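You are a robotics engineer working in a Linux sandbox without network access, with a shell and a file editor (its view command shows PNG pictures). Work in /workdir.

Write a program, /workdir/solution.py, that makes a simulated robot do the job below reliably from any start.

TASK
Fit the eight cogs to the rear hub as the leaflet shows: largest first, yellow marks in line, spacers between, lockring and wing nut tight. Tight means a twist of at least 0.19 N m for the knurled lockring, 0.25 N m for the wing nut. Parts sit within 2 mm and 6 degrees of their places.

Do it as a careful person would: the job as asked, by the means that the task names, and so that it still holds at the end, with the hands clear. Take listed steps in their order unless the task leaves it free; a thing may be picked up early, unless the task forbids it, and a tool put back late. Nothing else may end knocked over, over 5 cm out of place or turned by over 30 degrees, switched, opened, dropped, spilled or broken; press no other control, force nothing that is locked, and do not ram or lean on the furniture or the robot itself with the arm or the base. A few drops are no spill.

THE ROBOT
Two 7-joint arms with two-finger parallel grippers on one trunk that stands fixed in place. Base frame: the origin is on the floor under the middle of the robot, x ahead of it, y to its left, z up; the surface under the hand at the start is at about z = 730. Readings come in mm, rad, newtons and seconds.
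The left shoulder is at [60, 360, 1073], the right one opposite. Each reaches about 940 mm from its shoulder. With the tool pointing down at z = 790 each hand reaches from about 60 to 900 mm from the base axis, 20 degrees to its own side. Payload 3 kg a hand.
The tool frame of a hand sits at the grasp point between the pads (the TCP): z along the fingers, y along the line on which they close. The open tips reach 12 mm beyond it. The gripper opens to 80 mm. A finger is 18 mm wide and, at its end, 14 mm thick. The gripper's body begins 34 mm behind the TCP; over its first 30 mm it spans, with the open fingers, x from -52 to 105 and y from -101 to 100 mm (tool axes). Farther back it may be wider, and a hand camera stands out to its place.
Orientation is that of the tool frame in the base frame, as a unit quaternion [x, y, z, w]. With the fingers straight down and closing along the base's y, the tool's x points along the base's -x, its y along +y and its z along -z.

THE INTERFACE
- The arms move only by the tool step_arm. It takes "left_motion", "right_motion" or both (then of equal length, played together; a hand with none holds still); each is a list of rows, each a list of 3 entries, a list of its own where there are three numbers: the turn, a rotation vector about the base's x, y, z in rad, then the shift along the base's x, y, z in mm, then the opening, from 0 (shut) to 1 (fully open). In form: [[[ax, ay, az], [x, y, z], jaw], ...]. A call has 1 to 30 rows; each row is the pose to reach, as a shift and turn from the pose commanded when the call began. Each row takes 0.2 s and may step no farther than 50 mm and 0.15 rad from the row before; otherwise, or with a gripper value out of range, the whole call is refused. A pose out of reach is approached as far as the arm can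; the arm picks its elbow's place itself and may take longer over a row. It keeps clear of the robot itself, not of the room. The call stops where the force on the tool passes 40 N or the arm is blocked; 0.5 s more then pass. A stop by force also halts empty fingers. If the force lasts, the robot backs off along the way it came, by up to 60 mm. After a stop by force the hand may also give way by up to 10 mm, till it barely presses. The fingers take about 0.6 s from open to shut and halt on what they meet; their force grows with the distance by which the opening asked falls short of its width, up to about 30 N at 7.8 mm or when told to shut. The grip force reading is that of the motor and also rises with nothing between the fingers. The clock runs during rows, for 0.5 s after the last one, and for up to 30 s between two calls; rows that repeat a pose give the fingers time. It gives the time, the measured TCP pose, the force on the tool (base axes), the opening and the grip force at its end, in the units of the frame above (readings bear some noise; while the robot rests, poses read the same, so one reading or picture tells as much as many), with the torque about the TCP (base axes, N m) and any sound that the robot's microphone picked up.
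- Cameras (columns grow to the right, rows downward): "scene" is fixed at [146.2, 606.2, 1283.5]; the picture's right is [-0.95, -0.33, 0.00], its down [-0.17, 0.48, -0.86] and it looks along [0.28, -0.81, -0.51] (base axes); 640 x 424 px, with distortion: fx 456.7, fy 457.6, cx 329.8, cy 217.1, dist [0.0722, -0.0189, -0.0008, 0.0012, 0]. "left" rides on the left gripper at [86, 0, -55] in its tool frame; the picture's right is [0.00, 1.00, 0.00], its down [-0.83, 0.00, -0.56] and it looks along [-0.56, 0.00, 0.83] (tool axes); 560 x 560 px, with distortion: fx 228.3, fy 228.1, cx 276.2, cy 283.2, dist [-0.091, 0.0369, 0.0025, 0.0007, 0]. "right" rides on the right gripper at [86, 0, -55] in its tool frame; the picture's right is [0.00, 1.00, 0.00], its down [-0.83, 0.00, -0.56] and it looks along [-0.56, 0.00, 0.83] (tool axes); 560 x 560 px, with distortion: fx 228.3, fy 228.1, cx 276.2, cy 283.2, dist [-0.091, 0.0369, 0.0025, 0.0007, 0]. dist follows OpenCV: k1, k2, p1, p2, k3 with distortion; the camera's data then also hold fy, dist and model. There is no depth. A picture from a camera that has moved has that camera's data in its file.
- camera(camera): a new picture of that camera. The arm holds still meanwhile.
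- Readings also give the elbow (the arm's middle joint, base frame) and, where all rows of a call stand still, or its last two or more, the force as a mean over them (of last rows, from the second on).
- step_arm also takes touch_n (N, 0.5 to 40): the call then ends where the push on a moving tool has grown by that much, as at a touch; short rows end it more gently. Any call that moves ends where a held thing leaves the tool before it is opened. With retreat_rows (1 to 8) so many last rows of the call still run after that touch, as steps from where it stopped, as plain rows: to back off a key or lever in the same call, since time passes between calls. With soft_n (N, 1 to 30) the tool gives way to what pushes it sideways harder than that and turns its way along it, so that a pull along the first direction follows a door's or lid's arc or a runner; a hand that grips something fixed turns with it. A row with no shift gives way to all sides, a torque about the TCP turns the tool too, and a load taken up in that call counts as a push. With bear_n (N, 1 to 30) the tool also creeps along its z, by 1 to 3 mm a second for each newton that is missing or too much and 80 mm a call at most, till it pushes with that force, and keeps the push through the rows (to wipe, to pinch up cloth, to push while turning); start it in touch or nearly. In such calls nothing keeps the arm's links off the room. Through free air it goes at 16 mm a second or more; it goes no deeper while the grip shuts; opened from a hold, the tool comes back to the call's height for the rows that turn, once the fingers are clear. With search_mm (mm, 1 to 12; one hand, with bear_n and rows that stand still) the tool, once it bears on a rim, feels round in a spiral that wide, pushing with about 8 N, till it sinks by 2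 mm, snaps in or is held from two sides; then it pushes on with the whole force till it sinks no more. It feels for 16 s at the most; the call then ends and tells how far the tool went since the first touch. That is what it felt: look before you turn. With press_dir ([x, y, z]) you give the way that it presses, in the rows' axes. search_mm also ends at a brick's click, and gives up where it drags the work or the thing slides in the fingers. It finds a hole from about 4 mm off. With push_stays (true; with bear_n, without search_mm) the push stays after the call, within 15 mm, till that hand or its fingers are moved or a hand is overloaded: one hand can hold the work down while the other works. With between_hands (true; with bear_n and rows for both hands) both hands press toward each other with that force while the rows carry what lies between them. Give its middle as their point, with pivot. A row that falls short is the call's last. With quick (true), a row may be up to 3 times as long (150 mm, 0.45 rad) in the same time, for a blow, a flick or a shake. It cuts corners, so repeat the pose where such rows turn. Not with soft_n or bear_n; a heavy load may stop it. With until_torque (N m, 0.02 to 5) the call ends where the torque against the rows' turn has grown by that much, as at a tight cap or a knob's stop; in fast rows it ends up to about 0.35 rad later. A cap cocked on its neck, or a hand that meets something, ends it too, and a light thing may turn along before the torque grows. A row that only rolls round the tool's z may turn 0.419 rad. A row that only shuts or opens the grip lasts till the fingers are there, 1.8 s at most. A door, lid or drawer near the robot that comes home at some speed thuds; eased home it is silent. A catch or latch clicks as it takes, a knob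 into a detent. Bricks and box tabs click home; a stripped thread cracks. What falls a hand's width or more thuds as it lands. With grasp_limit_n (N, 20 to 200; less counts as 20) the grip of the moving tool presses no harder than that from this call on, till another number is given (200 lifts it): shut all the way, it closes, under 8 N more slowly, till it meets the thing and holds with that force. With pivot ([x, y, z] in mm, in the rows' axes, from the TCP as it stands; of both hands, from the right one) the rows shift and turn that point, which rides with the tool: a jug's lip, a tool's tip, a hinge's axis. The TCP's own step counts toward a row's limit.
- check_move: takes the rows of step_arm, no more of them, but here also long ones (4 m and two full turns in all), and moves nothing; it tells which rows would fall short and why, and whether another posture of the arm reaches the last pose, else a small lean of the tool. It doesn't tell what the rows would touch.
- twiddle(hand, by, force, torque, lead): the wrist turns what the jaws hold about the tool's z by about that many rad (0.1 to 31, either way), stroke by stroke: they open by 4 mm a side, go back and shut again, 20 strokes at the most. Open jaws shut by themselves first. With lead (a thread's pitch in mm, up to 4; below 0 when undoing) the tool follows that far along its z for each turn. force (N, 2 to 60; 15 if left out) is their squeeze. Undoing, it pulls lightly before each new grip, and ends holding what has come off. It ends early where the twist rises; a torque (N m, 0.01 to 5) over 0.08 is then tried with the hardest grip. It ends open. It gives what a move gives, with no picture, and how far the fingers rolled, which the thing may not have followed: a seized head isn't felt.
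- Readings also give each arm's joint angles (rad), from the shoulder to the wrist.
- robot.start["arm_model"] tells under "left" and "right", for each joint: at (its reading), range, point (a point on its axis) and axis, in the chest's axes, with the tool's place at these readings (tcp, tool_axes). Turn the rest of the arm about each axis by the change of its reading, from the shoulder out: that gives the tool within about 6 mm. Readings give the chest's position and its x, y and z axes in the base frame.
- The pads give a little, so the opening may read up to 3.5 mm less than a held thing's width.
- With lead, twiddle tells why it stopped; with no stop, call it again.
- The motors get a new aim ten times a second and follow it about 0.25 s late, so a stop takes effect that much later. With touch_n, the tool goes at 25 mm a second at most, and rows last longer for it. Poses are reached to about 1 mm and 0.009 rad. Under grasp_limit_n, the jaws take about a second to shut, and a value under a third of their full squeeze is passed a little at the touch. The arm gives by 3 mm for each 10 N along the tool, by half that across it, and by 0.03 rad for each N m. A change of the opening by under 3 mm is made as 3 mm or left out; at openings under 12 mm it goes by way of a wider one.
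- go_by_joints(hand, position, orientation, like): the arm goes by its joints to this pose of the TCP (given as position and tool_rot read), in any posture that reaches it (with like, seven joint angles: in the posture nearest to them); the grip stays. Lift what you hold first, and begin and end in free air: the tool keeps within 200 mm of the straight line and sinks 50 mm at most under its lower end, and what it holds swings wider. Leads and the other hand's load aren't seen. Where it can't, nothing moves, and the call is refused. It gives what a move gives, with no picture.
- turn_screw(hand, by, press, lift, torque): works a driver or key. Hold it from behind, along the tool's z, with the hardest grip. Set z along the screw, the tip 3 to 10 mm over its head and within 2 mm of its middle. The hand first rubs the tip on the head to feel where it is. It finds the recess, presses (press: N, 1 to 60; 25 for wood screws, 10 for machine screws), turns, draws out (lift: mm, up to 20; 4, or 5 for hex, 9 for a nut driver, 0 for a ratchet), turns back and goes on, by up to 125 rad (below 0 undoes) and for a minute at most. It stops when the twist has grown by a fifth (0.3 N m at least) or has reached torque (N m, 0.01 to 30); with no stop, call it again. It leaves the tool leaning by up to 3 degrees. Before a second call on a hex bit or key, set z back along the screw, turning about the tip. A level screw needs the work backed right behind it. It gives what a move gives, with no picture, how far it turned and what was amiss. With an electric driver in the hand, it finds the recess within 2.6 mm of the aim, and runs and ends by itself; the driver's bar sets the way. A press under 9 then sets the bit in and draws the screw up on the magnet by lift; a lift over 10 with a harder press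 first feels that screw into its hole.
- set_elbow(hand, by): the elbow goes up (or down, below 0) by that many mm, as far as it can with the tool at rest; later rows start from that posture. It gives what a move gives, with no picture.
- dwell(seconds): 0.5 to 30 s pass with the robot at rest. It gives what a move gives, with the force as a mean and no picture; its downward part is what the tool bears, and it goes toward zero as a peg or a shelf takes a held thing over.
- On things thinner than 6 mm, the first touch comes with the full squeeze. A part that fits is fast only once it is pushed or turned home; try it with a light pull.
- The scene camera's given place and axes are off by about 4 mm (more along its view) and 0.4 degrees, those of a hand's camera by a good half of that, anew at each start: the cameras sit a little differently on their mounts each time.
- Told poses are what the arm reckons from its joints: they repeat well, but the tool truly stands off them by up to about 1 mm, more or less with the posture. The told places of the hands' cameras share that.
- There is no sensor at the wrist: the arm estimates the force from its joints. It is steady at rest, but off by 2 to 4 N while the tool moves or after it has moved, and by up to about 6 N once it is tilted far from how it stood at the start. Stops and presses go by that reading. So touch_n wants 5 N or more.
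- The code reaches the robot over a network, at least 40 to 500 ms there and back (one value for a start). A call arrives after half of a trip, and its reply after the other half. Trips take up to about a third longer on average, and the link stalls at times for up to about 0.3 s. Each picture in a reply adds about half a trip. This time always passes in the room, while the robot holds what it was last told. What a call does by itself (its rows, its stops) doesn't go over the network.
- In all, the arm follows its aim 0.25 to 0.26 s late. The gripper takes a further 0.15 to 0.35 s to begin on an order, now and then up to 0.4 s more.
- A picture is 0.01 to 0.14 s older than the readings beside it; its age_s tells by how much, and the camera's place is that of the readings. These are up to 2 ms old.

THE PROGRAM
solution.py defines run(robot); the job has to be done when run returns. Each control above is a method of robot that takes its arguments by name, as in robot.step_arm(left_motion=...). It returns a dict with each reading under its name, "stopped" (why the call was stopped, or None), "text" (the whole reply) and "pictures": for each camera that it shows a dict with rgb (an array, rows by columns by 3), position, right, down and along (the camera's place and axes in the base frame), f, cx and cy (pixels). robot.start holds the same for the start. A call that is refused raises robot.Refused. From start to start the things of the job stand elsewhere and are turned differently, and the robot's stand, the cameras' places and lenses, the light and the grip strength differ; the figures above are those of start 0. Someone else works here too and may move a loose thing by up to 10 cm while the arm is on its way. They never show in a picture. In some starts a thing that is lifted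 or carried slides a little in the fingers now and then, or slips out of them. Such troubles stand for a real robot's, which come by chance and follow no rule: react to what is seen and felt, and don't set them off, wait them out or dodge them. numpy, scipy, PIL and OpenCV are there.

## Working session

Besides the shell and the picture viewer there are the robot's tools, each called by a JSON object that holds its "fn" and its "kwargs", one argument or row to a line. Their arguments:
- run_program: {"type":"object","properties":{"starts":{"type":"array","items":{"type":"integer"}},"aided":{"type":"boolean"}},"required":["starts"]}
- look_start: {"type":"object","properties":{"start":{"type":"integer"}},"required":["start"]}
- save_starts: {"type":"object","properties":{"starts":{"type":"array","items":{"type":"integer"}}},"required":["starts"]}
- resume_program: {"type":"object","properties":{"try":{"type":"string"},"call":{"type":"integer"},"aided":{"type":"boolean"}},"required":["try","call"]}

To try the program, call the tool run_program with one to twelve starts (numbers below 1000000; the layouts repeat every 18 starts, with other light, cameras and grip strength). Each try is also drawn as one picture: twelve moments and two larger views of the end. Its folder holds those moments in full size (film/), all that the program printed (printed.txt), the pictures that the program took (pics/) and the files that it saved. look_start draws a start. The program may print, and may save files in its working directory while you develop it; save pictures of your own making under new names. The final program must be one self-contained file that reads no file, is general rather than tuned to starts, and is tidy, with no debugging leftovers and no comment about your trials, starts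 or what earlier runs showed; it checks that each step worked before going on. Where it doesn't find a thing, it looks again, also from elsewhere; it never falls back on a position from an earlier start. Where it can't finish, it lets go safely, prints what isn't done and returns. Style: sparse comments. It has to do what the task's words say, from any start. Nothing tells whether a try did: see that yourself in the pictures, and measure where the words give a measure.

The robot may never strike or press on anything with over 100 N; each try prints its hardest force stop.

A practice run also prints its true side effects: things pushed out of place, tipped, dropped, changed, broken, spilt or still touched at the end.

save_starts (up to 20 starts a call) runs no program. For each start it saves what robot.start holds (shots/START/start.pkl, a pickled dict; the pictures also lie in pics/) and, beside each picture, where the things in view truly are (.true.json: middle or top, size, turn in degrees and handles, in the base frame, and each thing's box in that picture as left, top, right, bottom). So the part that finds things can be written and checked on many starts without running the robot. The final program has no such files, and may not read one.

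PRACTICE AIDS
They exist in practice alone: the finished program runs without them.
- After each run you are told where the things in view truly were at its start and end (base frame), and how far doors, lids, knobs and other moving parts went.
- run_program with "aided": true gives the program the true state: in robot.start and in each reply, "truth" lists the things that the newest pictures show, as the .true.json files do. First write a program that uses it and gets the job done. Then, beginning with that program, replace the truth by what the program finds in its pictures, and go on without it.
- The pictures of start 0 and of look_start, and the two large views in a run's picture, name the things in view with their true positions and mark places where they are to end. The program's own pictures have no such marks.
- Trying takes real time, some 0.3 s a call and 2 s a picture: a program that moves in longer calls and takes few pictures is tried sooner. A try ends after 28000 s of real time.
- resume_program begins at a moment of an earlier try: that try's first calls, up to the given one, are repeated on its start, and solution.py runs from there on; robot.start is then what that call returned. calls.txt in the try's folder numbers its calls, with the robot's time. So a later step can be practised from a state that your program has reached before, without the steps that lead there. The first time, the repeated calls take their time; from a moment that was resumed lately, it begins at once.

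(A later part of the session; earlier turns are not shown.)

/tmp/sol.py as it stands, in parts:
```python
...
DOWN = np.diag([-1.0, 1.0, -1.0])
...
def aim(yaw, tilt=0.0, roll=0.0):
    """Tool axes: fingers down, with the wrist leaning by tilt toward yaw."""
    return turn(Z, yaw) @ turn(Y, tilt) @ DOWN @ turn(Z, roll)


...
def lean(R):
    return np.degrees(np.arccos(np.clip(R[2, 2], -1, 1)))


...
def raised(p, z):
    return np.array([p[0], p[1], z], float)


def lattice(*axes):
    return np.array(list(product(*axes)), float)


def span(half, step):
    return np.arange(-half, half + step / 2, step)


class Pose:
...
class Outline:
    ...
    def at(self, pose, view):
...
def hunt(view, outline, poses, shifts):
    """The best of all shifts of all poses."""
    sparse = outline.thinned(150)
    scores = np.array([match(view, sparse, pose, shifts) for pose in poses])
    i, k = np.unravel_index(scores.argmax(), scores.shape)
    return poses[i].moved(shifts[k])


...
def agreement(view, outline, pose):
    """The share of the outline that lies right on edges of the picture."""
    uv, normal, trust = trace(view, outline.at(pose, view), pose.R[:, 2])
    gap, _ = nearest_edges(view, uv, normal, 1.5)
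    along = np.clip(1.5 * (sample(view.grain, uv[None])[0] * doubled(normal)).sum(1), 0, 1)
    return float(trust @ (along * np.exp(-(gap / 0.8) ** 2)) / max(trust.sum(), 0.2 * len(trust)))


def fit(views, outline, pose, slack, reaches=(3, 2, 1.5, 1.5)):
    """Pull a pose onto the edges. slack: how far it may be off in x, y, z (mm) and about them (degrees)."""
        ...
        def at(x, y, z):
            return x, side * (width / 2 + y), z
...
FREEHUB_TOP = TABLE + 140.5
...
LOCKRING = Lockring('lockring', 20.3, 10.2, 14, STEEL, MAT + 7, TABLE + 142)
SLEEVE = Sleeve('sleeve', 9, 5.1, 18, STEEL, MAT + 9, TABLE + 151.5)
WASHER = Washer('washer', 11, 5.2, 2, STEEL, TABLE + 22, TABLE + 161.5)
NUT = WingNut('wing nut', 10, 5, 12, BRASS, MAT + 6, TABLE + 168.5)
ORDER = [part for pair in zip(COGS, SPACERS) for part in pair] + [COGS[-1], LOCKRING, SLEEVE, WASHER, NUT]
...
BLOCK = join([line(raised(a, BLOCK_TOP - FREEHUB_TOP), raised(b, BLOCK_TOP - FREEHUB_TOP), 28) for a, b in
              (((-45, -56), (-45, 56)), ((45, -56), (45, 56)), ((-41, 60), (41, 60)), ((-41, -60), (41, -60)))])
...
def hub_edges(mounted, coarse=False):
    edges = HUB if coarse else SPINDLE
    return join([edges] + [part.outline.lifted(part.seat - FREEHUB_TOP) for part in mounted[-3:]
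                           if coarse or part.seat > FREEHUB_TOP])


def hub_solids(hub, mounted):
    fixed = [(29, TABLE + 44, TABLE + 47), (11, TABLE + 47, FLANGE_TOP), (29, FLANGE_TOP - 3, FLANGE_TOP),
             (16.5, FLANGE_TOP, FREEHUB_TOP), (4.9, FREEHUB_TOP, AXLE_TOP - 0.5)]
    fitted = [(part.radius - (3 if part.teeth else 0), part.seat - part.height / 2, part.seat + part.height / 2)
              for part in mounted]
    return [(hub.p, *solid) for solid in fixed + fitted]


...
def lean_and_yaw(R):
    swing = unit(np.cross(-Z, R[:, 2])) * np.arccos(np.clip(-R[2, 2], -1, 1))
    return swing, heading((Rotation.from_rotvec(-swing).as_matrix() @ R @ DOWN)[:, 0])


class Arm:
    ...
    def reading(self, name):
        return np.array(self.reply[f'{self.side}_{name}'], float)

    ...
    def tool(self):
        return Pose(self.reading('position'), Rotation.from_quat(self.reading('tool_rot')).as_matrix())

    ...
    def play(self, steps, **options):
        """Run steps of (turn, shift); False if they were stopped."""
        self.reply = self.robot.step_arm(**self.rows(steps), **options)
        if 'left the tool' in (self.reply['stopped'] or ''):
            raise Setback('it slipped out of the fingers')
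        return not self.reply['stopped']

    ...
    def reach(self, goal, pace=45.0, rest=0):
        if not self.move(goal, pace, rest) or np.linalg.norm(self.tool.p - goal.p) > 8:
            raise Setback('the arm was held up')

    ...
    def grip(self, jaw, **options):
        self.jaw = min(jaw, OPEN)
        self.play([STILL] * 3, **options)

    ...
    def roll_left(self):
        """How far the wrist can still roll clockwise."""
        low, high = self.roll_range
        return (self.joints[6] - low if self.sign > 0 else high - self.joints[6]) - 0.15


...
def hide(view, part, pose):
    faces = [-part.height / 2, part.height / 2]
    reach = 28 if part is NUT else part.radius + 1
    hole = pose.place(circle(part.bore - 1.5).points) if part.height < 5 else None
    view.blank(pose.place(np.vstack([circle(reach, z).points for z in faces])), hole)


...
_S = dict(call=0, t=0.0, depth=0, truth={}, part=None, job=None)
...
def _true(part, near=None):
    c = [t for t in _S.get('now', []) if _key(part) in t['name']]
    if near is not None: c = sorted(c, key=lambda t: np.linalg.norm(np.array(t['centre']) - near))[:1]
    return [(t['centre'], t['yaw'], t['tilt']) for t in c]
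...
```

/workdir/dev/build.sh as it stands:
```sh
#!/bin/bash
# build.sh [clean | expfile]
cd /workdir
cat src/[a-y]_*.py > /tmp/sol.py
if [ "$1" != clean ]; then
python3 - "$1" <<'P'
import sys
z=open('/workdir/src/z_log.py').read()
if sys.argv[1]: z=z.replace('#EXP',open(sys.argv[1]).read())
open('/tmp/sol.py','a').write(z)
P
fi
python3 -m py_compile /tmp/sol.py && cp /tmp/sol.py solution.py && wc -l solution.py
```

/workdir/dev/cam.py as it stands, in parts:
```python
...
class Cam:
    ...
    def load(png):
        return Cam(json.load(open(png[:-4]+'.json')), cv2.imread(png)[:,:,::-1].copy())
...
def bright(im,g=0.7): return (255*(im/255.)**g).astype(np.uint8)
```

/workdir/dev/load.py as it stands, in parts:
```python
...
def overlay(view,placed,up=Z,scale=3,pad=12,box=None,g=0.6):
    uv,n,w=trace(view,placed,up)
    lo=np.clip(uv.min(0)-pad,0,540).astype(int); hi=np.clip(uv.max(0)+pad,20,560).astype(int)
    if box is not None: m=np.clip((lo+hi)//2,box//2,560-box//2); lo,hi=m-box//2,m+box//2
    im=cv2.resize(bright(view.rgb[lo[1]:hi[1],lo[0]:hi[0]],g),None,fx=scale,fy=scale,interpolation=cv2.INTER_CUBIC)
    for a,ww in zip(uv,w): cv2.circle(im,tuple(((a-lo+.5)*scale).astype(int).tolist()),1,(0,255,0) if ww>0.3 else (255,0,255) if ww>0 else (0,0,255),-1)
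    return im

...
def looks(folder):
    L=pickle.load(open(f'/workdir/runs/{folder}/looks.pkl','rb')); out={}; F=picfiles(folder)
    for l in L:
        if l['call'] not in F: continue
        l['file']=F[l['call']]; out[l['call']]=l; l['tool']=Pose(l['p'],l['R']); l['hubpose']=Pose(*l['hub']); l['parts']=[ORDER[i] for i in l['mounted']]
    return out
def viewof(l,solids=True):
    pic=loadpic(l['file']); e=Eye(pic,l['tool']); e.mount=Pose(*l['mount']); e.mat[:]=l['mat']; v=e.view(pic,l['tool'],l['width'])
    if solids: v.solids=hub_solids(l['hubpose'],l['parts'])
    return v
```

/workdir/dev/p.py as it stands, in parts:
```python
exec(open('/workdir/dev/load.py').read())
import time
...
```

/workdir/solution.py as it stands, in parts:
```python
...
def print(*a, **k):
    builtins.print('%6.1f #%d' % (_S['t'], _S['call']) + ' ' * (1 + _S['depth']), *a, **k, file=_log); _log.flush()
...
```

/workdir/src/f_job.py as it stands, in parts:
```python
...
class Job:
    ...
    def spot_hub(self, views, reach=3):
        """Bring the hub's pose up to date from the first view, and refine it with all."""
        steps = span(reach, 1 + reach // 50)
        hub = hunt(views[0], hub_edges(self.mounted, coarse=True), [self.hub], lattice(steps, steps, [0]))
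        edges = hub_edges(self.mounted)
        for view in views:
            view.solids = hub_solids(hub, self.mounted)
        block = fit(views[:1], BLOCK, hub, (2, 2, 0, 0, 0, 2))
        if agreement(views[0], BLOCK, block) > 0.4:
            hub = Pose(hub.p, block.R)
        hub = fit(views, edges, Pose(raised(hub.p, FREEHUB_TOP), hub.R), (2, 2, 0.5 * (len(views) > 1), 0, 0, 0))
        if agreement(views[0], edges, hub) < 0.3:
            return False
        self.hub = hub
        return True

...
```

```bash
cd /workdir; python3 - <<'E'
exec(open('dev/load.py').read())
ims=[]
for run,box in(('023_start0',(240,130,400,290)),):
    for f in sorted(glob.glob(f'runs/{run}/film/*.png'))[4:12]:
        im=cv2.imread(f)[:,:,::-1]
        c=bright(im[box[1]:box[3],box[0]:box[2]].copy(),0.6); c=cv2.resize(c,None,fx=2,fy=2,interpolation=cv2.INTER_CUBIC)
        cv2.putText(c,os.path.basename(f),(5,15),0,0.5,(255,255,0)); ims.append(c)
print(im.shape)
cv2.imwrite('/tmp/a.png',np.vstack([np.hstack(ims[:4]),np.hstack(ims[4:8])])[:,:,::-1])
E
grep -n twiddle runs/012_start6/calls.txt runs/015_start9/calls.txt | cut -c1-250; grep -n -A3 twiddle runs/012_start6/solution.py runs/015_start9/solution.py | cut -c1-200 | head -30; ls runs/012_start6 runs/015_start9
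```

```text
(400, 640, 3)
runs/012_start6/calls.txt:15:15 44.1 s twiddle
runs/012_start6/calls.txt:16:16 109.6 s twiddle
runs/012_start6/calls.txt:62:62 194.1 s twiddle
runs/012_start6/calls.txt:64:64 264.1 s twiddle
runs/015_start9/calls.txt:303:303 662.3 s twiddle
runs/015_start9/calls.txt:305:305 727.4 s twiddle
runs/012_start6/solution.py:88:    sync(robot.twiddle(hand='right', by=3, lead=1, force=20, torque=0.3)); show('tw', R)
runs/012_start6/solution.py:89:    sync(robot.twiddle(hand='right', by=25, lead=1, force=20, torque=0.3)); show('tw', R)
runs/012_start6/solution.py-90-    robot.camera(camera='right')
runs/012_start6/solution.py-91-    R.go(H + [0, 0, 960], jaw=0.8)
runs/012_start6/solution.py-92-    robot.camera(camera='right')
--
runs/012_start6/solution.py:106:    sync(robot.twiddle(hand='right', by=3, lead=1, force=20, torque=0.35)); show('tw', R)
runs/012_start6/solution.py-107-    robot.camera(camera='right')
runs/012_start6/solution.py:108:    sync(robot.twiddle(hand='right', by=25, lead=1, force=20, torque=0.35)); show('tw', R)
runs/012_start6/solution.py-109-    robot.camera(camera='right')
runs/012_start6/solution.py-110-    R.go(H + [0, 0, 960], jaw=0.6); R.go(H + [0, -250, 1000])
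runs/012_start6/solution.py-111-    side()
--
runs/015_start9/solution.py:91:        t0 = R.last['time_s']; o = sync(R, robot.twiddle(hand='right', **kw)); R.jaw = R.rd('width') / 80
runs/015_start9/solution.py:92:        print('twiddle', kw, round(o['time_s'] - t0), R.p - H, notes(o), tr(o, name), R.rd('wrist_torque'))
runs/015_start9/solution.py-93-    R.go(R=ori(-30, 0))
runs/015_start9/solution.py-94-    pick((340, 35), 753, ori(-30, 0), 0.75, 'knurl')
runs/015_start9/solution.py-95-    R.go(H + [0, 0, 950], ori(0, 0)); R.go(H + [0, 0, 925]); R.go(H + [0, 0, 892], step=5, touch_n=6)
runs/012_start6:
calls.txt
film
film.png
pics
printed.txt
solution.py

runs/015_start9:
calls.txt
film
film.png
log.txt
pics
printed.txt
solution.py
```

View /tmp/a.png

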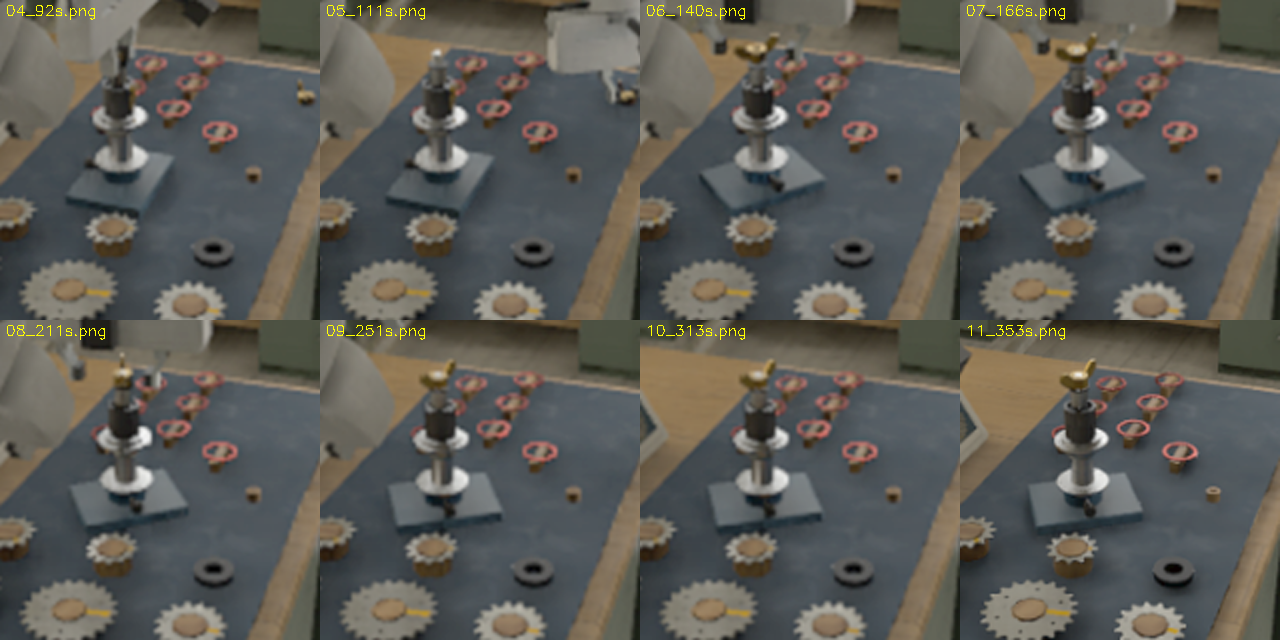

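```bash
cd /workdir; grep -n -i -E 'twiddle|^tw|rolled' runs/012_start6/printed.txt runs/015_start9/log.txt runs/015_start9/printed.txt | cut -c1-520; sed -n 95,110p runs/015_start9/solution.py | cut -c1-220
```

```text
runs/012_start6/printed.txt:7:tw w 60.9 f 0.1 F [1.0, -0.1, -0.6] p [580.0, -114.9, 885.3]  
runs/012_start6/printed.txt:9:tw w 60.9 f 0.3 F [0.3, 0.4, -0.3] p [579.8, -114.9, 882.8]  
runs/012_start6/printed.txt:26:tw w 31.3 f 0.1 F [0.4, 1.3, -1.5] p [580.3, -115.3, 912.3]  
runs/012_start6/printed.txt:28:tw w 31.3 f 0.1 F [0.9, -0.5, -0.4] p [579.9, -115.5, 910.5]  
runs/015_start9/log.txt:7:twiddle {'by': 30, 'lead': 1, 'force': 20, 'torque': 0.35} 64 [ -0.6   0.4 884. ] ['fingers rolled: 16.755', 'strokes: 6'] [] [0.28, -0.06, 0.12]
runs/015_start9/log.txt:8:twiddle {'by': 30, 'lead': 1, 'force': 20, 'torque': 0.35} 65 [ -0.5   0.2 881.8] ['fingers rolled: 15.708', 'strokes: 6'] [] [0.1, -0.27, 0.0]
    R.go(H + [0, 0, 950], ori(0, 0)); R.go(H + [0, 0, 925]); R.go(H + [0, 0, 892], step=5, touch_n=6)
    search(R); show('ring', R, 'knurl')
    tw('knurl', by=30, lead=1, force=20, torque=0.35)
    robot.camera(camera='right')
    tw('knurl', by=30, lead=1, force=20, torque=0.35)
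    R.go(H + [0, 0, 960], jaw=0.8); R.go(R=ori(0, 0))
    pick((318, -201), 758, ori(0, 20), 0.5, 'axle sl')
    Q = ori(0, 20); off = Q @ [0, 0, 0]
    R.go(H + [0, 0, 950]); R.go(H + [0, 0, 928]); search(R); show('sleeve', R, 'axle sl')
    robot.camera(camera='right')
    R.grip(0.4); show('open', R, 'axle sl'); R.go(H + [0, 0, 960])
    robot.camera(camera='right')
    pick((340, -125), 761, ori(0, 0), 0.5, 'axle w')
    R.go(H + [0, 0, 950]); R.go(H + [0, 0, 920]); search(R); show('washer', R, 'axle w')
    R.grip(0.45); show('open', R, 'axle w'); R.go(H + [0, 0, 960])
    robot.camera(camera='right')
```

```bash
cd /workdir; dev/lg 023_start9 30 73 170 | grep -v let_go | sed -E 's/ \{until.*\}//; s/\[STOP ([0-9]+).*/STOP \1/' | cut -c1-110 | tail -24; dev/lg 023_start2 52 68 170 | grep -v let_go | sed -E 's/ \{until.*\}//; s/\[STOP ([0-9]+).*/STOP \1/' | cut -c1-110;  for s in 4 7; do dev/lg 023_start$s 60 110 170 | grep -v let_go | grep -A5 '> screw_down' | cut -c1-110; done
```

```text
 137.6 #53 . l 13 478.6 -62.4 885.4 y108.2 t0.6 w 39.8 g 23.2 F [-6.9, -0.6, -0.6] Tz 0.17 q7 -3.1 
 139.7 #54 . l 3 479.0 -62.1 885.2 y108.4 t0.3 w 51.7 g 0.1 F [-1.1, -1.1, -1.1] Tz 0.08 q7 -3.1 
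 143.3 #55 . l 14 483.3 -64.9 885.5 y27.5 t0.6 w 51.7 g 0.1 F [-1.1, 0.6, -1.6] Tz 0.14 q7 1.4 
 147.1 #56 . l 13 482.1 -62.7 884.7 y107.2 t0.6 w 39.9 g 22.9 F [-6.4, 9.1, 0.6] Tz 0.08 q7 -3.1 
 149.7 #57 . l 3 480.8 -62.2 884.3 y106.9 t0.2 w 51.9 g 0.1 F [-2.6, 1.1, -0.3] Tz 0.15 q7 -3.1 
 153.4 #58 . l 14 484.4 -67.9 884.6 y28.2 t0.4 w 51.9 g 0.1 F [-0.9, 0.6, 0.5] Tz 0.15 q7 1.4 
 157.7 #59 . l 13 484.3 -65.4 884.1 y150.9 t0.3 w 39.9 g 23.2 F [0.2, 0.3, 1.1] Tz 0.05 q7 -2.4 STOP 12
 159.5 #60 . l 3 484.3 -65.4 884.1 y150.9 t0.3 w 51.9 g 0.1 F [-0.3, 0.5, 0.9] Tz 0.07 q7 -2.4 
 161.2 #61 . l 4 484.1 -65.4 884.2 y148.2 t0.3 w 39.9 g 23.2 F [-2.0, 1.8, 0.5] Tz 0.15 q7 -2.4 STOP 3
 163.0 #62 . l 3 484.1 -65.4 884.2 y148.1 t0.3 w 51.7 g 0.1 F [-1.9, 1.3, 0.6] Tz 0.2 q7 -2.4 
 165.4 #63 . l 4 484.3 -65.2 884.5 y88.3 t0.2 w 40.0 g 22.7 F [-1.6, 0.8, -2.5] Tz 0.31 q7 -3.4 
 167.0 #64 . l 3 484.3 -65.2 884.5 y87.7 t0.2 w 51.9 g 0.0 F [-1.7, 0.0, -2.2] Tz 0.11 q7 -3.4 
 170.8 #65 . l 15 481.3 -65.2 882.3 y26.7 t0.3 w 51.9 g 0.1 F [-0.8, -1.0, 2.0] Tz -0.13 q7 1.3 
 172.4 #66 . l 13 480.5 -66.3 882.2 y10.1 t0.2 w 39.9 g 22.7 F [-2.5, -3.3, 0.8] Tz 0.25 q7 1.1 STOP 4
 174.0 #67 . l 3 481.5 -66.1 883.2 y10.1 t0.2 w 51.9 g 0.1 F [-1.5, -0.8, 0.0] Tz 0.09 q7 1.1 
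 175.9 #68 . l 13 482.3 -65.4 883.0 y-13.9 t0.2 w 39.9 g 23.8 F [0.8, -2.2, 1.4] Tz -0.2 q7 0.7 STOP 4
 177.7 #69 . l 3 481.5 -65.8 883.0 y-13.4 t0.2 w 51.7 g 0.0 F [-1.5, -0.5, 0.5] Tz 0.12 q7 0.7 
 179.6 #70 . l 12 482.3 -65.1 883.1 y-29.7 t0.1 w 39.9 g 22.9 F [1.4, 2.3, -0.9] Tz -0.17 q7 0.4 STOP 4
 181.4 #71 . l 3 482.3 -65.1 883.1 y-29.5 t0.1 w 51.7 g 0.0 F [-0.6, 2.2, -0.9] Tz -0.02 q7 0.4 
 183.2 #72 . l 11 482.3 -64.6 883.0 y-41.8 t0.1 w 39.9 g 23.0 F [-1.7, 0.1, -1.0] Tz 0.07 q7 0.2 STOP 3
 185.0 #73 . l 3 482.0 -64.3 883.0 y-41.5 t0.1 w 51.7 g 0.1 F [-1.4, -0.9, -1.1] Tz 0.17 q7 0.3 
 185.0 #73 ! screw_down it does not get tight
 185.0 #73 ! mount it does not get tight
 185.0 #73 lockring: it does not get tight
 166.8 #52 . l 26 478.6 -64.3 884.9 y109.8 t1.0 w 39.8 g 34.1 F [-5.3, 6.8, 0.3] Tz 0.07 q7 -3.0 
 168.9 #53 . l 3 478.5 -64.2 884.9 y109.8 t1.0 w 51.7 g 0.1 F [-0.9, 0.7, 0.3] Tz 0.06 q7 -3.0 
 172.5 #54 . l 14 479.0 -67.6 885.0 y27.4 t1.1 w 51.7 g 0.1 F [0.0, 0.8, 0.8] Tz -0.1 q7 1.3 
 178.1 #55 . l 26 479.2 -65.3 883.6 y-170.6 t0.8 w 39.8 g 33.7 F [-0.2, 0.6, 2.1] Tz -0.24 q7 -1.8 STOP 20
 179.7 #56 . l 3 479.2 -65.3 883.6 y-170.1 t0.8 w 51.7 g 0.0 F [-0.8, 1.0, 1.6] Tz -0.08 q7 -1.8 
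 181.4 #57 . l 10 479.3 -65.2 883.7 y-173.8 t0.8 w 39.8 g 34.0 F [-0.9, 1.5, 0.6] Tz -0.26 q7 -1.9 STOP 3
 182.9 #58 . l 3 479.3 -65.2 883.7 y-173.8 t0.8 w 52.0 g 0.0 F [-1.3, 0.7, 0.4] Tz -0.06 q7 -1.9 
 184.6 #59 . l 10 479.4 -65.2 883.8 y-178.4 t0.8 w 39.8 g 33.5 F [-0.7, 2.1, 1.5] Tz -0.22 q7 -1.9 STOP 3
 186.4 #60 . l 3 479.4 -65.2 883.8 y-177.9 t0.9 w 52.0 g 0.2 F [-0.9, 0.7, 1.0] Tz 0.03 q7 -1.9 
 188.5 #61 . l 9 479.2 -65.4 884.0 y165.3 t0.8 w 39.8 g 34.1 F [-0.8, 0.9, 0.5] Tz -0.28 q7 -2.2 STOP 4
 190.2 #62 . l 3 479.2 -65.4 884.0 y165.9 t0.8 w 51.7 g 0.1 F [-0.8, -0.1, -0.4] Tz -0.08 q7 -2.2 
 191.9 #63 . l 8 479.3 -65.5 884.1 y163.1 t0.8 w 39.8 g 33.4 F [0.3, 1.1, 0.9] Tz -0.28 q7 -2.2 STOP 3
 193.6 #64 . l 3 479.3 -65.5 884.1 y163.1 t0.8 w 52.0 g 0.0 F [-0.3, 0.1, 0.8] Tz -0.1 q7 -2.2 
 195.4 #65 . l 8 479.4 -65.4 884.1 y154.9 t0.9 w 39.8 g 34.1 F [0.5, 1.6, 1.3] Tz -0.15 q7 -2.3 STOP 4
 197.1 #66 . l 3 479.3 -65.3 884.4 y155.4 t0.9 w 51.7 g 0.1 F [0.0, 0.6, 1.2] Tz 0.02 q7 -2.3 
 199.0 #67 . l 7 479.4 -65.4 884.5 y145.8 t0.8 w 39.8 g 33.9 F [0.4, 0.7, 0.2] Tz -0.07 q7 -2.5 STOP 4
 200.5 #68 . l 3 479.4 -65.3 884.5 y146.3 t0.8 w 52.0 g 0.2 F [-0.2, 0.5, 0.6] Tz 0.08 q7 -2.5 
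 200.5 #68 ! screw_down it does not get tight
 200.5 #68 ! mount it does not get tight
 200.5 #68 lockring: it does not get tight
 172.2 #101 > screw_down right wing nut P(-3.3 -0.1 10.5 y-0.0 l160.0)
 173.8 #102 . r 3 479.4 -66.3 915.6 y-90.0 t20.4 w 67.6 g 0.1 F [2.4, 1.3, -1.0] Tz 0.12 q7 1.7 
 175.7 #103 . r 4 479.1 -65.6 912.8 y-90.3 t0.2 w 67.6 g 0.0 F [0.6, 1.6, -1.3] Tz 0.09 q7 2.1 
 178.9 #104 . r 9 479.1 -65.3 913.8 y95.8 t0.1 w 21.7 g 28.8 F [1.5, 0.9, 0.3] Tz -0.77 q7 -1.1 
 186.0 #105 . r 22 479.9 -63.8 913.4 y-77.0 t0.2 w 18.9 g 29.1 F [5.5, 2.2, -1.1] Tz 0.04 q7 1.8 {until_torque
 188.4 #106 . r 3 479.8 -63.8 913.3 y-77.0 t0.1 w 68.2 g 0.1 F [2.4, -0.5, -1.0] Tz 0.05 q7 1.8 
 122.0 #74 > screw_down right wing nut P(-3.1 -0.1 10.6 y180.0 l160.0)
 123.7 #75 . r 3 579.8 -16.0 914.8 y-90.4 t19.9 w 68.2 g 0.3 F [-1.1, -0.9, 2.5] Tz -0.09 q7 1.7 
 125.1 #76 . r 4 579.7 -15.3 911.9 y-90.4 t0.2 w 68.2 g 0.0 F [1.3, -1.3, 0.6] Tz -0.09 q7 2.1 
 128.3 #77 . r 10 579.9 -15.2 913.5 y96.5 t0.1 w 22.2 g 27.9 F [-0.9, -2.5, 2.0] Tz -0.92 q7 -1.0 
 131.5 #78 . r 13 580.9 -13.8 913.2 y-68.7 t0.4 w 19.0 g 27.9 F [7.2, 2.7, 0.3] Tz 0.03 q7 1.7 {until_torque: 
 133.7 #79 . r 3 580.9 -13.7 913.2 y-68.4 t0.4 w 67.5 g 0.0 F [0.8, -1.5, 0.6] Tz 0.03 q7 1.7 
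```

```bash
cd /workdir; dev/lg 023_start4 47 76 150 | grep -E 'in_hand|spot_hub|!'; grep -il -E 'crack|sound|thud|click' runs/02[123]*/log.txt; grep -h -o -i -E '[^"\x27]*(crack|sound|thud|click)[^"\x27]*' runs/02[123]*/log.txt | sort | uniq -c | head
python3 - <<'E'
exec(open('dev/load.py').read())
L=looks('023_start4'); ims=[]
for c in [c for c in L if 50<=c<=78 and 'line_up' in L[c]['by']]:
    l=L[c]; v=viewof(l); 
    hub=Pose([480,-65,870.5],l['hubpose'].R)
    ims.append(overlay(v,hub_edges(l['parts']).at(hub,v),scale=2,box=200)); print(c,l['tool'].p,l['hubpose'].p)
cv2.imwrite('/tmp/a.png',np.hstack(ims)[:,:,::-1])
E
```

```text
 90.7 #54 < in_hand P(551.5 -65.9 925.0 y-0.2 l0.2) q 0.86 true []
 90.7 #54 < spot_hub True P(479.6 -65.4 870.5 y-179.8 l0.0) agree 0.45
 93.0 #56 < in_hand P(479.6 -65.8 925.9 y0.2 l0.1) q 0.82 true []
 93.0 #56 < spot_hub False P(479.6 -65.4 870.5 y-179.8 l0.0) agree 0.43
 93.0 #56 < spot_hub False P(479.6 -65.4 870.5 y-179.8 l0.0) agree 0.43
 93.0 #56 < spot_hub False P(479.6 -65.4 870.5 y-179.8 l0.0) agree 0.44
 93.0 #56 ! line_up the hub was not seen
 93.0 #56 ! thread_on the hub was not seen
 104.1 #61 ! mount the hub was not seen
 127.2 #74 < in_hand P(478.4 -135.2 925.8 y-15.1 l0.3) q 0.55 true []
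 127.2 #74 < spot_hub False P(479.6 -65.4 870.5 y-179.8 l0.0) agree 0.48
 127.2 #74 < spot_hub True P(479.9 -65.3 870.5 y-180.0 l0.0) agree 0.46
 129.7 #76 < in_hand P(479.6 -65.7 925.3 y-15.1 l0.2) q 0.56 true []
 129.7 #76 < spot_hub True P(480.0 -65.1 870.3 y-180.0 l0.0) agree 0.53
runs/022_start0/log.txt
runs/022_start7/log.txt
      1   ['heard: thud']
      1  0.5  ['heard: thud']
54 [551.1 -65.9 933.5] [480.3  -65.32 870.5 ]
56 [479.1 -65.8 934.4] [479.57 -65.43 870.5 ]
74 [ 478.4 -135.8  934.3] [479.57 -65.43 870.5 ]
76 [479.6 -66.2 933.8] [479.88 -65.28 870.5 ]
```

View /tmp/a.png

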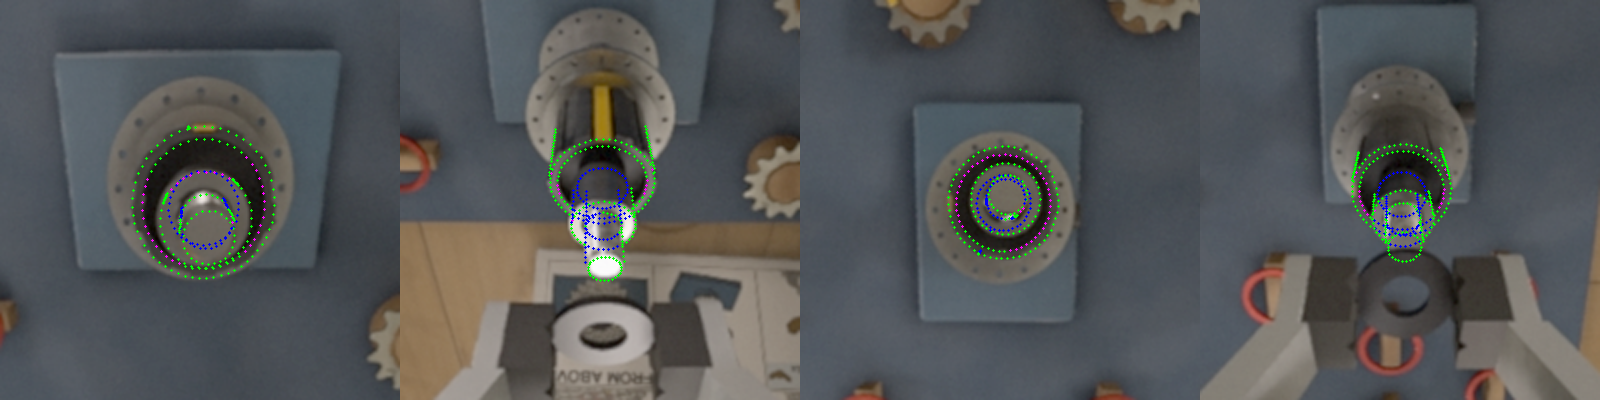

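```bash
cd /workdir; cat > /tmp/t.py <<'E'
exec(open('dev/load.py').read())
L=looks('023_start4')
for pair in((54,56),(74,76)):
  V=[viewof(L[c]) for c in pair]; l=L[pair[1]]; m=l['parts']
  for v,c in zip(V,pair): hide(v,WASHER,Pose(L[c]['tool'].p-8.5*Z))
  hub0=l['hubpose']; steps=span(3,1)
  for solids in (0,1):
    for v in V: v.solids=hub_solids(hub0,m) if solids else []
    hub=hunt(V[0],hub_edges(m,True),[hub0],lattice(steps,steps,[0])); print('hunt',hub.p)
    for v in V: v.solids=hub_solids(hub,m)
    for vs in (V[:1],V[1:],V):
        h=fit(vs,hub_edges(m),Pose(raised(hub.p,FREEHUB_TOP),hub.R),(2,2,.5*(len(vs)>1),0,0,0))
        print('  ',h.p,[round(agreement(v,hub_edges(m),h),2) for v in V],[round(agreement(v,hub_edges(m,True),h),2) for v in V],[round(agreement(v,BLOCK,h),2) for v in V])
E
python3 /tmp/t.py
```

```text
hunt [479.57 -64.43 870.5 ]
   [479.58 -65.43 870.5 ] [0.43, 0.4] [0.5, 0.43] [0.54, 0.44]
   [479.05 -64.98 870.5 ] [0.25, 0.65] [0.34, 0.58] [0.41, 0.46]
   [479.81 -65.06 869.83] [0.23, 0.64] [0.46, 0.58] [0.65, 0.52]
hunt [479.57 -64.43 870.5 ]
   [479.58 -65.43 870.5 ] [0.43, 0.4] [0.5, 0.43] [0.54, 0.44]
   [479.05 -64.98 870.5 ] [0.25, 0.65] [0.34, 0.58] [0.41, 0.46]
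   [479.81 -65.06 869.83] [0.23, 0.64] [0.46, 0.58] [0.65, 0.52]
hunt [478.88 -67.28 870.5 ]
   [479.85 -65.4  870.5 ] [0.54, 0.39] [0.66, 0.51] [0.75, 0.69]
   [479.92 -64.67 870.5 ] [0.38, 0.53] [0.56, 0.62] [0.66, 0.82]
   [479.99 -65.1  870.25] [0.54, 0.5] [0.67, 0.59] [0.73, 0.76]
hunt [478.88 -67.28 870.5 ]
   [479.85 -65.4  870.5 ] [0.54, 0.39] [0.66, 0.51] [0.75, 0.69]
   [479.92 -64.67 870.5 ] [0.38, 0.53] [0.56, 0.62] [0.66, 0.82]
   [479.99 -65.1  870.25] [0.54, 0.5] [0.67, 0.59] [0.73, 0.76]
```

```bash
cd /workdir; python3 - <<'E'
p='src/f_job.py'; s=open(p).read()
s=s.replace("""        hub = hunt(views[0], hub_edges(self.mounted, coarse=True), [self.hub], lattice(steps, steps, [0]))
        edges = hub_edges(self.mounted)
""","""        whole, edges = hub_edges(self.mounted, coarse=True), hub_edges(self.mounted)
        hub = hunt(views[0], whole, [self.hub], lattice(steps, steps, [0]))
""")
s=s.replace("if agreement(views[0], edges, hub) < 0.3:","if max(agreement(view, outline, hub) for view in views for outline in (whole, edges)) < 0.33:")
open(p,'w').write(s)
E
cat > dev/exp3.py <<'E'
def setup(n, robot):
    _S['limit'] = 560
    _S['only'] = {9: [LOCKRING], 10: [LOCKRING], 2: [LOCKRING]}.get(n, ORDER[16:])
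def _probe(arm, part, tag):
    arm.robot.camera(camera=arm.side)
    print('PROBE', tag, 'yaw %.1f Tz %.2f w %.1f' % (lean_and_yaw(arm.tool.R)[1], arm.reading('wrist_torque')[2], arm.width), arm.reading('ft_force'), _true(part), [t[1] for t in _true(SLEEVE)])
def _roll(arm, by, jaw, rate=0.41, dz=0.0, **o):
    arm.jaw = jaw
    return arm.play([(-by * t * Z, dz * t * Z) for t in np.linspace(0, 1, min(int(abs(by) / rate) + 2, 29))], **o)
def _screw(self, arm, part, held):
    middle = (arm.tool @ held).p
    rise, wide = part.holds[0][1], 68 if part is NUT else 52
    z = middle[2] + rise
    if lean(arm.tool.R @ DOWN) > 2:
        arm.grip(wide)
        arm.reach(Pose(raised(middle, z), aim(lean_and_yaw(arm.tool.R)[1])), pace=5, rest=1)
    total = 0
    for k in range(18 if part is NUT else 9):
        if arm.roll_left() < 1:
            low = max(middle[2] - total / 2 / np.pi, part.seat) + rise
            _roll(arm, -np.pi if part is NUT else arm.roll_left() - part.stroke, wide, dz=low - z); z = low
        left = arm.roll_left()
        ok = _roll(arm, min(left, part.stroke), 0, 0.15 if part is NUT else 0.41, **({'until_torque': 0.3} if part is NUT else {}))
        total += left - arm.roll_left()
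        _probe(arm, part, 'stroke %.1f' % total)
        arm.grip(wide); _probe(arm, part, 'open')
        if not ok and total > 25: break
    if arm.roll_left() < 1.5: _roll(arm, -np.pi, wide)
    arm.grip(0); _probe(arm, part, 'shut')
    for k in range(9):
        _roll(arm, 0.05, 0, 0.03); _probe(arm, part, 'fwd')
    arm.grip(wide); _probe(arm, part, 'open')
    arm.grip(0); _probe(arm, part, 'shut')
    for k in range(9):
        _roll(arm, -0.04, 0, 0.03); _probe(arm, part, 'back')
    arm.grip(wide); _probe(arm, part, 'open')
    for k in range(2):
        _roll(arm, 0.4, 0, 0.06); _probe(arm, part, 'slow')
        arm.grip(wide); _probe(arm, part, 'open')
    if part is LOCKRING:
        arm.reply = self.robot.twiddle(hand=arm.side, by=4, lead=1, force=30, torque=0.3); print(arm.reply['text'][-400:]); _probe(arm, part, 'twiddled')
    arm.jaw = wide
Job.screw_down = _screw
E
dev/build.sh dev/exp3.py
```

```text
1473 solution.py
```

{"fn": "run_program", "kwargs": {
  "starts": [0,7,9,10,3],
  "aided": true
}}

```text
start 0: the program ran to its end; ended at 364 s after 209 calls; force stops 0; side effects: none; picture: runs/024_start0/film.png
truly, at the start (base frame, mm): twenty-one tooth cog middle [445.0, 50.0, 762.0], turned -80.0 degrees; cog spacer middle [550.0, -290.0, 756.0], turned -90.0 degrees; nineteen tooth cog middle [340.0, 145.0, 762.0], turned -115.0 degrees; cog spacer middle [550.0, -370.0, 756.0], turned -90.0 degrees; seventeen tooth cog middle [560.0, 50.0, 762.0], turned -60.0 degrees; cog spacer middle [550.0, -450.0, 756.0], turned -90.0 degrees; sixteen tooth cog middle [560.0, 155.0, 762.0], turned -105.0 degrees; cog spacer middle [475.0, -330.0, 756.0], turned -90.0 degrees; fifteen tooth cog middle [332.0, 35.0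, 762.0], turned -90.0 degrees; cog spacer middle [475.0, -410.0, 756.0], turned -90.0 degrees; fourteen tooth cog middle [445.0, 160.0, 762.0], turned -70.0 degrees; cog spacer middle [475.0, -490.0, 756.0], turned -90.0 degrees; thirteen tooth cog middle [560.0, -45.0, 762.0], turned -125.0 degrees; cog spacer middle [400.0, -290.0, 756.0], turned -90.0 degrees; twelve tooth cog middle [445.0, -53.0, 762.0], turned -75.0 degrees; axle sleeve middle [309.0, -126.0, 748.0], turned 16.0 degrees
truly, at the end (base frame, mm): twenty-one tooth cog middle [445.0, 50.0, 762.0], turned -80.0 degrees; cog spacer middle [550.0, -290.0, 756.0], turned -90.0 degrees; nineteen tooth cog middle [340.0, 145.0, 762.0], turned -115.0 degrees; cog spacer middle [550.0, -370.0, 756.0], turned -90.0 degrees; seventeen tooth cog middle [560.0, 50.0, 762.0], turned -60.0 degrees; cog spacer middle [550.0, -450.0, 756.0], turned -90.0 degrees; sixteen tooth cog middle [560.0, 155.0, 762.0], turned -105.0 degrees; cog spacer middle [475.0, -330.0, 756.0], turned -90.0 degrees; fifteen tooth cog middle [332.0, 35.0, 762.0], turned -90.0 degrees; cog spacer middle [475.0, -410.0, 756.0], turned -90.0 degrees; fourteen tooth cog middle [445.0, 160.0, 762.0], turned -70.0 degrees; cog spacer middle [475.0, -490.0, 756.0], turned -90.0 degrees; thirteen tooth cog middle [560.0, -45.0, 762.0], turned -125.0 degrees; cog spacer middle [400.0, -290.0, 756.0], turned -90.0 degrees; twelve tooth cog middle [445.0, -53.0, 762.0], turned -75.0 degrees; axle sleeve middle [480.0, -164.0, 881.0], turned 31.0 degrees

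start 7: the program ran to its end; ended at 324 s after 200 calls; force stops 0; side effects: none; picture: runs/024_start7/film.png
truly, at the start (base frame, mm): twenty-one tooth cog middle [545.0, 200.0, 762.0], turned -80.0 degrees; cog spacer middle [650.0, -140.0, 756.0], turned -90.0 degrees; nineteen tooth cog middle [440.0, 295.0, 762.0], turned -115.0 degrees; cog spacer middle [650.0, -220.0, 756.0], turned -90.0 degrees; seventeen tooth cog middle [660.0, 200.0, 762.0], turned -60.0 degrees; cog spacer middle [650.0, -300.0, 756.0], turned -90.0 degrees; sixteen tooth cog middle [660.0, 305.0, 762.0], turned -105.0 degrees; cog spacer middle [575.0, -180.0, 756.0], turned -90.0 degrees; fifteen tooth cog middle [432.0, 185.0, 762.0], turned -90.0 degrees; cog spacer middle [575.0, -260.0, 756.0], turned -90.0 degrees; fourteen tooth cog middle [545.0, 310.0, 762.0], turned -70.0 degrees; cog spacer middle [575.0, -340.0, 756.0], turned -90.0 degrees; thirteen tooth cog middle [660.0, 105.0, 762.0], turned -125.0 degrees; cog spacer middle [500.0, -140.0, 756.0], turned -90.0 degrees; twelve tooth cog middle [545.0, 97.0, 762.0], turned -75.0 degrees; axle sleeve middle [658.0, -40.0, 748.0], turned -79.0 degrees
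truly, at the end (base frame, mm): twenty-one tooth cog middle [545.0, 200.0, 762.0], turned -80.0 degrees; cog spacer middle [650.0, -140.0, 756.0], turned -90.0 degrees; nineteen tooth cog middle [440.0, 295.0, 762.0], turned -115.0 degrees; cog spacer middle [650.0, -220.0, 756.0], turned -90.0 degrees; seventeen tooth cog middle [660.0, 200.0, 762.0], turned -60.0 degrees; cog spacer middle [650.0, -300.0, 756.0], turned -90.0 degrees; sixteen tooth cog middle [660.0, 305.0, 762.0], turned -105.0 degrees; cog spacer middle [575.0, -180.0, 756.0], turned -90.0 degrees; fifteen tooth cog middle [432.0, 185.0, 762.0], turned -90.0 degrees; cog spacer middle [575.0, -260.0, 756.0], turned -90.0 degrees; fourteen tooth cog middle [545.0, 310.0, 762.0], turned -70.0 degrees; cog spacer middle [575.0, -340.0, 756.0], turned -90.0 degrees; thirteen tooth cog middle [660.0, 105.0, 762.0], turned -125.0 degrees; cog spacer middle [500.0, -140.0, 756.0], turned -90.0 degrees; twelve tooth cog middle [545.0, 97.0, 762.0], turned -75.0 degrees; axle sleeve middle [581.0, -14.0, 881.0], turned -155.0 degrees

start 9: the program ran to its end; ended at 238 s after 139 calls; force stops 0; side effects: none; picture: runs/024_start9/film.png
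truly, at the start (base frame, mm): twenty-one tooth cog middle [445.0, 150.0, 762.0], turned -80.0 degrees; cog spacer middle [550.0, -190.0, 756.0], turned -90.0 degrees; nineteen tooth cog middle [340.0, 245.0, 762.0], turned -115.0 degrees; cog spacer middle [550.0, -270.0, 756.0], turned -90.0 degrees; seventeen tooth cog middle [560.0, 150.0, 762.0], turned -60.0 degrees; cog spacer middle [550.0, -350.0, 756.0], turned -90.0 degrees; sixteen tooth cog middle [560.0, 255.0, 762.0], turned -105.0 degrees; cog spacer middle [475.0, -230.0, 756.0], turned -90.0 degrees; fifteen tooth cog middle [332.0, 135.0, 762.0], turned -90.0 degrees; cog spacer middle [475.0, -310.0, 756.0], turned -90.0 degrees; fourteen tooth cog middle [445.0, 260.0, 762.0], turned -70.0 degrees; cog spacer middle [475.0, -390.0, 756.0], turned -90.0 degrees; thirteen tooth cog middle [560.0, 55.0, 762.0], turned -125.0 degrees; cog spacer middle [400.0, -190.0, 756.0], turned -90.0 degrees; twelve tooth cog middle [445.0, 47.0, 762.0], turned -75.0 degrees; axle sleeve middle [318.0, -201.0, 748.0], turned 1.0 degrees
truly, at the end (base frame, mm): twenty-one tooth cog middle [445.0, 150.0, 762.0], turned -80.0 degrees; cog spacer middle [550.0, -190.0, 756.0], turned -90.0 degrees; nineteen tooth cog middle [340.0, 245.0, 762.0], turned -115.0 degrees; cog spacer middle [550.0, -270.0, 756.0], turned -90.0 degrees; seventeen tooth cog middle [560.0, 150.0, 762.0], turned -60.0 degrees; cog spacer middle [550.0, -350.0, 756.0], turned -90.0 degrees; sixteen tooth cog middle [560.0, 255.0, 762.0], turned -105.0 degrees; cog spacer middle [475.0, -230.0, 756.0], turned -90.0 degrees; fifteen tooth cog middle [332.0, 135.0, 762.0], turned -90.0 degrees; cog spacer middle [475.0, -310.0, 756.0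], turned -90.0 degrees; fourteen tooth cog middle [445.0, 260.0, 762.0], turned -70.0 degrees; cog spacer middle [475.0, -390.0, 756.0], turned -90.0 degrees; thirteen tooth cog middle [560.0, 55.0, 762.0], turned -125.0 degrees; cog spacer middle [400.0, -190.0, 756.0], turned -90.0 degrees; twelve tooth cog middle [445.0, 47.0, 762.0], turned -75.0 degrees; axle sleeve middle [318.0, -201.0, 748.0], turned 1.0 degrees

start 10: the program ran to its end; ended at 258 s after 138 calls; force stops 0; side effects: none; picture: runs/024_start10/film.png
truly, at the start (base frame, mm): twenty-one tooth cog middle [445.0, 150.0, 762.0], turned -80.0 degrees; cog spacer middle [550.0, -190.0, 756.0], turned -90.0 degrees; nineteen tooth cog middle [340.0, 245.0, 762.0], turned -115.0 degrees; cog spacer middle [550.0, -270.0, 756.0], turned -90.0 degrees; seventeen tooth cog middle [560.0, 150.0, 762.0], turned -60.0 degrees; cog spacer middle [550.0, -350.0, 756.0], turned -90.0 degrees; sixteen tooth cog middle [560.0, 255.0, 762.0], turned -105.0 degrees; cog spacer middle [475.0, -230.0, 756.0], turned -90.0 degrees; fifteen tooth cog middle [332.0, 135.0, 762.0], turned -90.0 degrees; cog spacer middle [475.0, -310.0, 756.0], turned -90.0 degrees; fourteen tooth cog middle [445.0, 260.0, 762.0], turned -70.0 degrees; cog spacer middle [475.0, -390.0, 756.0], turned -90.0 degrees; thirteen tooth cog middle [560.0, 55.0, 762.0], turned -125.0 degrees; cog spacer middle [400.0, -190.0, 756.0], turned -90.0 degrees; twelve tooth cog middle [445.0, 47.0, 762.0], turned -75.0 degrees; axle sleeve middle [559.0, -31.0, 748.0], turned 22.0 degrees
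truly, at the end (base frame, mm): twenty-one tooth cog middle [445.0, 150.0, 762.0], turned -80.0 degrees; cog spacer middle [550.0, -190.0, 756.0], turned -90.0 degrees; nineteen tooth cog middle [340.0, 245.0, 762.0], turned -115.0 degrees; cog spacer middle [550.0, -270.0, 756.0], turned -90.0 degrees; seventeen tooth cog middle [560.0, 150.0, 762.0], turned -60.0 degrees; cog spacer middle [550.0, -350.0, 756.0], turned -90.0 degrees; sixteen tooth cog middle [560.0, 255.0, 762.0], turned -105.0 degrees; cog spacer middle [475.0, -230.0, 756.0], turned -90.0 degrees; fifteen tooth cog middle [332.0, 135.0, 762.0], turned -90.0 degrees; cog spacer middle [475.0, -310.0, 756.0], turned -90.0 degrees; fourteen tooth cog middle [445.0, 260.0, 762.0], turned -70.0 degrees; cog spacer middle [475.0, -390.0, 756.0], turned -90.0 degrees; thirteen tooth cog middle [560.0, 55.0, 762.0], turned -125.0 degrees; cog spacer middle [400.0, -190.0, 756.0], turned -90.0 degrees; twelve tooth cog middle [445.0, 47.0, 762.0], turned -75.0 degrees; axle sleeve middle [559.0, -31.0, 748.0], turned 22.0 degrees

start 3: the program ran to its end; ended at 430 s after 208 calls; force stops 0; side effects: none; picture: runs/024_start3/film.png
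truly, at the start (base frame, mm): twenty-one tooth cog middle [495.0, 200.0, 762.0], turned -80.0 degrees; cog spacer middle [600.0, -140.0, 756.0], turned -90.0 degrees; nineteen tooth cog middle [390.0, 295.0, 762.0], turned -115.0 degrees; cog spacer middle [600.0, -220.0, 756.0], turned -90.0 degrees; seventeen tooth cog middle [610.0, 200.0, 762.0], turned -60.0 degrees; cog spacer middle [600.0, -300.0, 756.0], turned -90.0 degrees; sixteen tooth cog middle [610.0, 305.0, 762.0], turned -105.0 degrees; cog spacer middle [525.0, -180.0, 756.0], turned -90.0 degrees; fifteen tooth cog middle [382.0, 185.0, 762.0], turned -90.0 degrees; cog spacer middle [525.0, -260.0, 756.0], turned -90.0 degrees; fourteen tooth cog middle [495.0, 310.0, 762.0], turned -70.0 degrees; cog spacer middle [525.0, -340.0, 756.0], turned -90.0 degrees; thirteen tooth cog middle [610.0, 105.0, 762.0], turned -125.0 degrees; cog spacer middle [450.0, -140.0, 756.0], turned -90.0 degrees; twelve tooth cog middle [495.0, 97.0, 762.0], turned -75.0 degrees; axle sleeve middle [653.0, -27.0, 748.0], turned 110.0 degrees
truly, at the end (base frame, mm): twenty-one tooth cog middle [495.0, 200.0, 762.0], turned -80.0 degrees; cog spacer middle [600.0, -140.0, 756.0], turned -90.0 degrees; nineteen tooth cog middle [390.0, 295.0, 762.0], turned -115.0 degrees; cog spacer middle [600.0, -220.0, 756.0], turned -90.0 degrees; seventeen tooth cog middle [610.0, 200.0, 762.0], turned -60.0 degrees; cog spacer middle [600.0, -300.0, 756.0], turned -90.0 degrees; sixteen tooth cog middle [610.0, 305.0, 762.0], turned -105.0 degrees; cog spacer middle [525.0, -180.0, 756.0], turned -90.0 degrees; fifteen tooth cog middle [382.0, 185.0, 762.0], turned -90.0 degrees; cog spacer middle [525.0, -260.0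, 756.0], turned -90.0 degrees; fourteen tooth cog middle [495.0, 310.0, 762.0], turned -70.0 degrees; cog spacer middle [525.0, -340.0, 756.0], turned -90.0 degrees; thirteen tooth cog middle [610.0, 105.0, 762.0], turned -125.0 degrees; cog spacer middle [450.0, -140.0, 756.0], turned -90.0 degrees; twelve tooth cog middle [495.0, 97.0, 762.0], turned -75.0 degrees; axle sleeve middle [530.0, -14.0, 881.0], turned 96.0 degrees
```

```bash
cd /workdir; cat > dev/pr <<'E'
#!/bin/bash
grep -E 'PROBE|! |heard|rolled|stopped' /workdir/runs/$1/log.txt | grep -vE 'FEEL|touch_n|bear_n|^ *[0-9.]+ #[0-9]+ +\. ' | sed -E 's/^ *[0-9.]+ #[0-9]+ +//; s/PROBE //; s/ +/ /g; s/yaw //; s/Tz //; s/\[\(\[([-0-9.]+), ([-0-9.]+), ([-0-9.]+)\], ([-0-9.]+), ([-0-9.]+)\)\]/T \3 \4/; s/\[\]//g' | cut -c1-100
E
chmod +x dev/pr; paste <(dev/pr 024_start0 | tail -38) <(dev/pr 024_start7 | tail -38) <(dev/pr 024_start3 | tail -38) | column -t -s $'\t'; dev/pr 024_start0 | head -22 | paste - -
```

```text
! take it slipped out of the fingers	! mount it slipped out of the fingers
stroke 0.8 -43.1 -0.22 w 19.2 [0.8 1.1 0.6]  [31.0]	open -43.1 -0.24 w 67.8 [0.6 1.6 0.6]  [31.0]
stroke 3.9 -43.2 -0.06 w 19.2 [1.2 0.3 1.1]  [31.0]	open -43.2 -0.06 w 67.8 [1.2 0.3 1.1]  [31.0]
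stroke 7.1 -43.1 -0.14 w 19.2 [-0.4 1.4 0.3]  [31.0]	open -43.1 -0.15 w 68.3 [0.8 0.6 0.8]  [31.0]
stroke 10.2 -43.3 -0.14 w 19.2 [0.8 1.3 3. ]  [31.0]	open -43.3 -0.11 w 68.3 [0.5 1.4 2.9]  [31.0]
stroke 13.4 -43.2 0.12 w 19.2 [1. 1.9 3.2]  [31.0]	open -43.2 0.08 w 67.8 [1.1 1.9 3. ]  [31.0]
stroke 16.6 -43.2 0.02 w 19.2 [1.2 1.5 2.3]  [31.0]	open -43.2 0.02 w 68.3 [1.3 1.4 2.3]  [31.0]
stroke 19.7 -43.2 0.12 w 19.2 [0.9 0.4 1.2]  [31.0]	open -43.2 0.09 w 67.5 [0.8 0.8 1.2]  [31.0]
stroke 22.9 -43.2 -0.07 w 19.2 [ 1.7 2.6 -0.7]  [31.0]	open -43.2 -0.08 w 68.0 [-0.2 1.3 0.4]  [31.0]
stroke 26.0 -43.1 -0.30 w 19.2 [ 0.5 1.6 -0.5]  [31.0]	open -43.1 -0.04 w 67.5 [0.4 1.6 1.7]  [31.0]
stroke 29.2 -43.3 -0.11 w 19.2 [-0.5 0.6 0.6]  [31.0]	open -43.3 -0.11 w 67.8 [-0.5 0.9 0.4]  [31.0]bash: column: command not found
```

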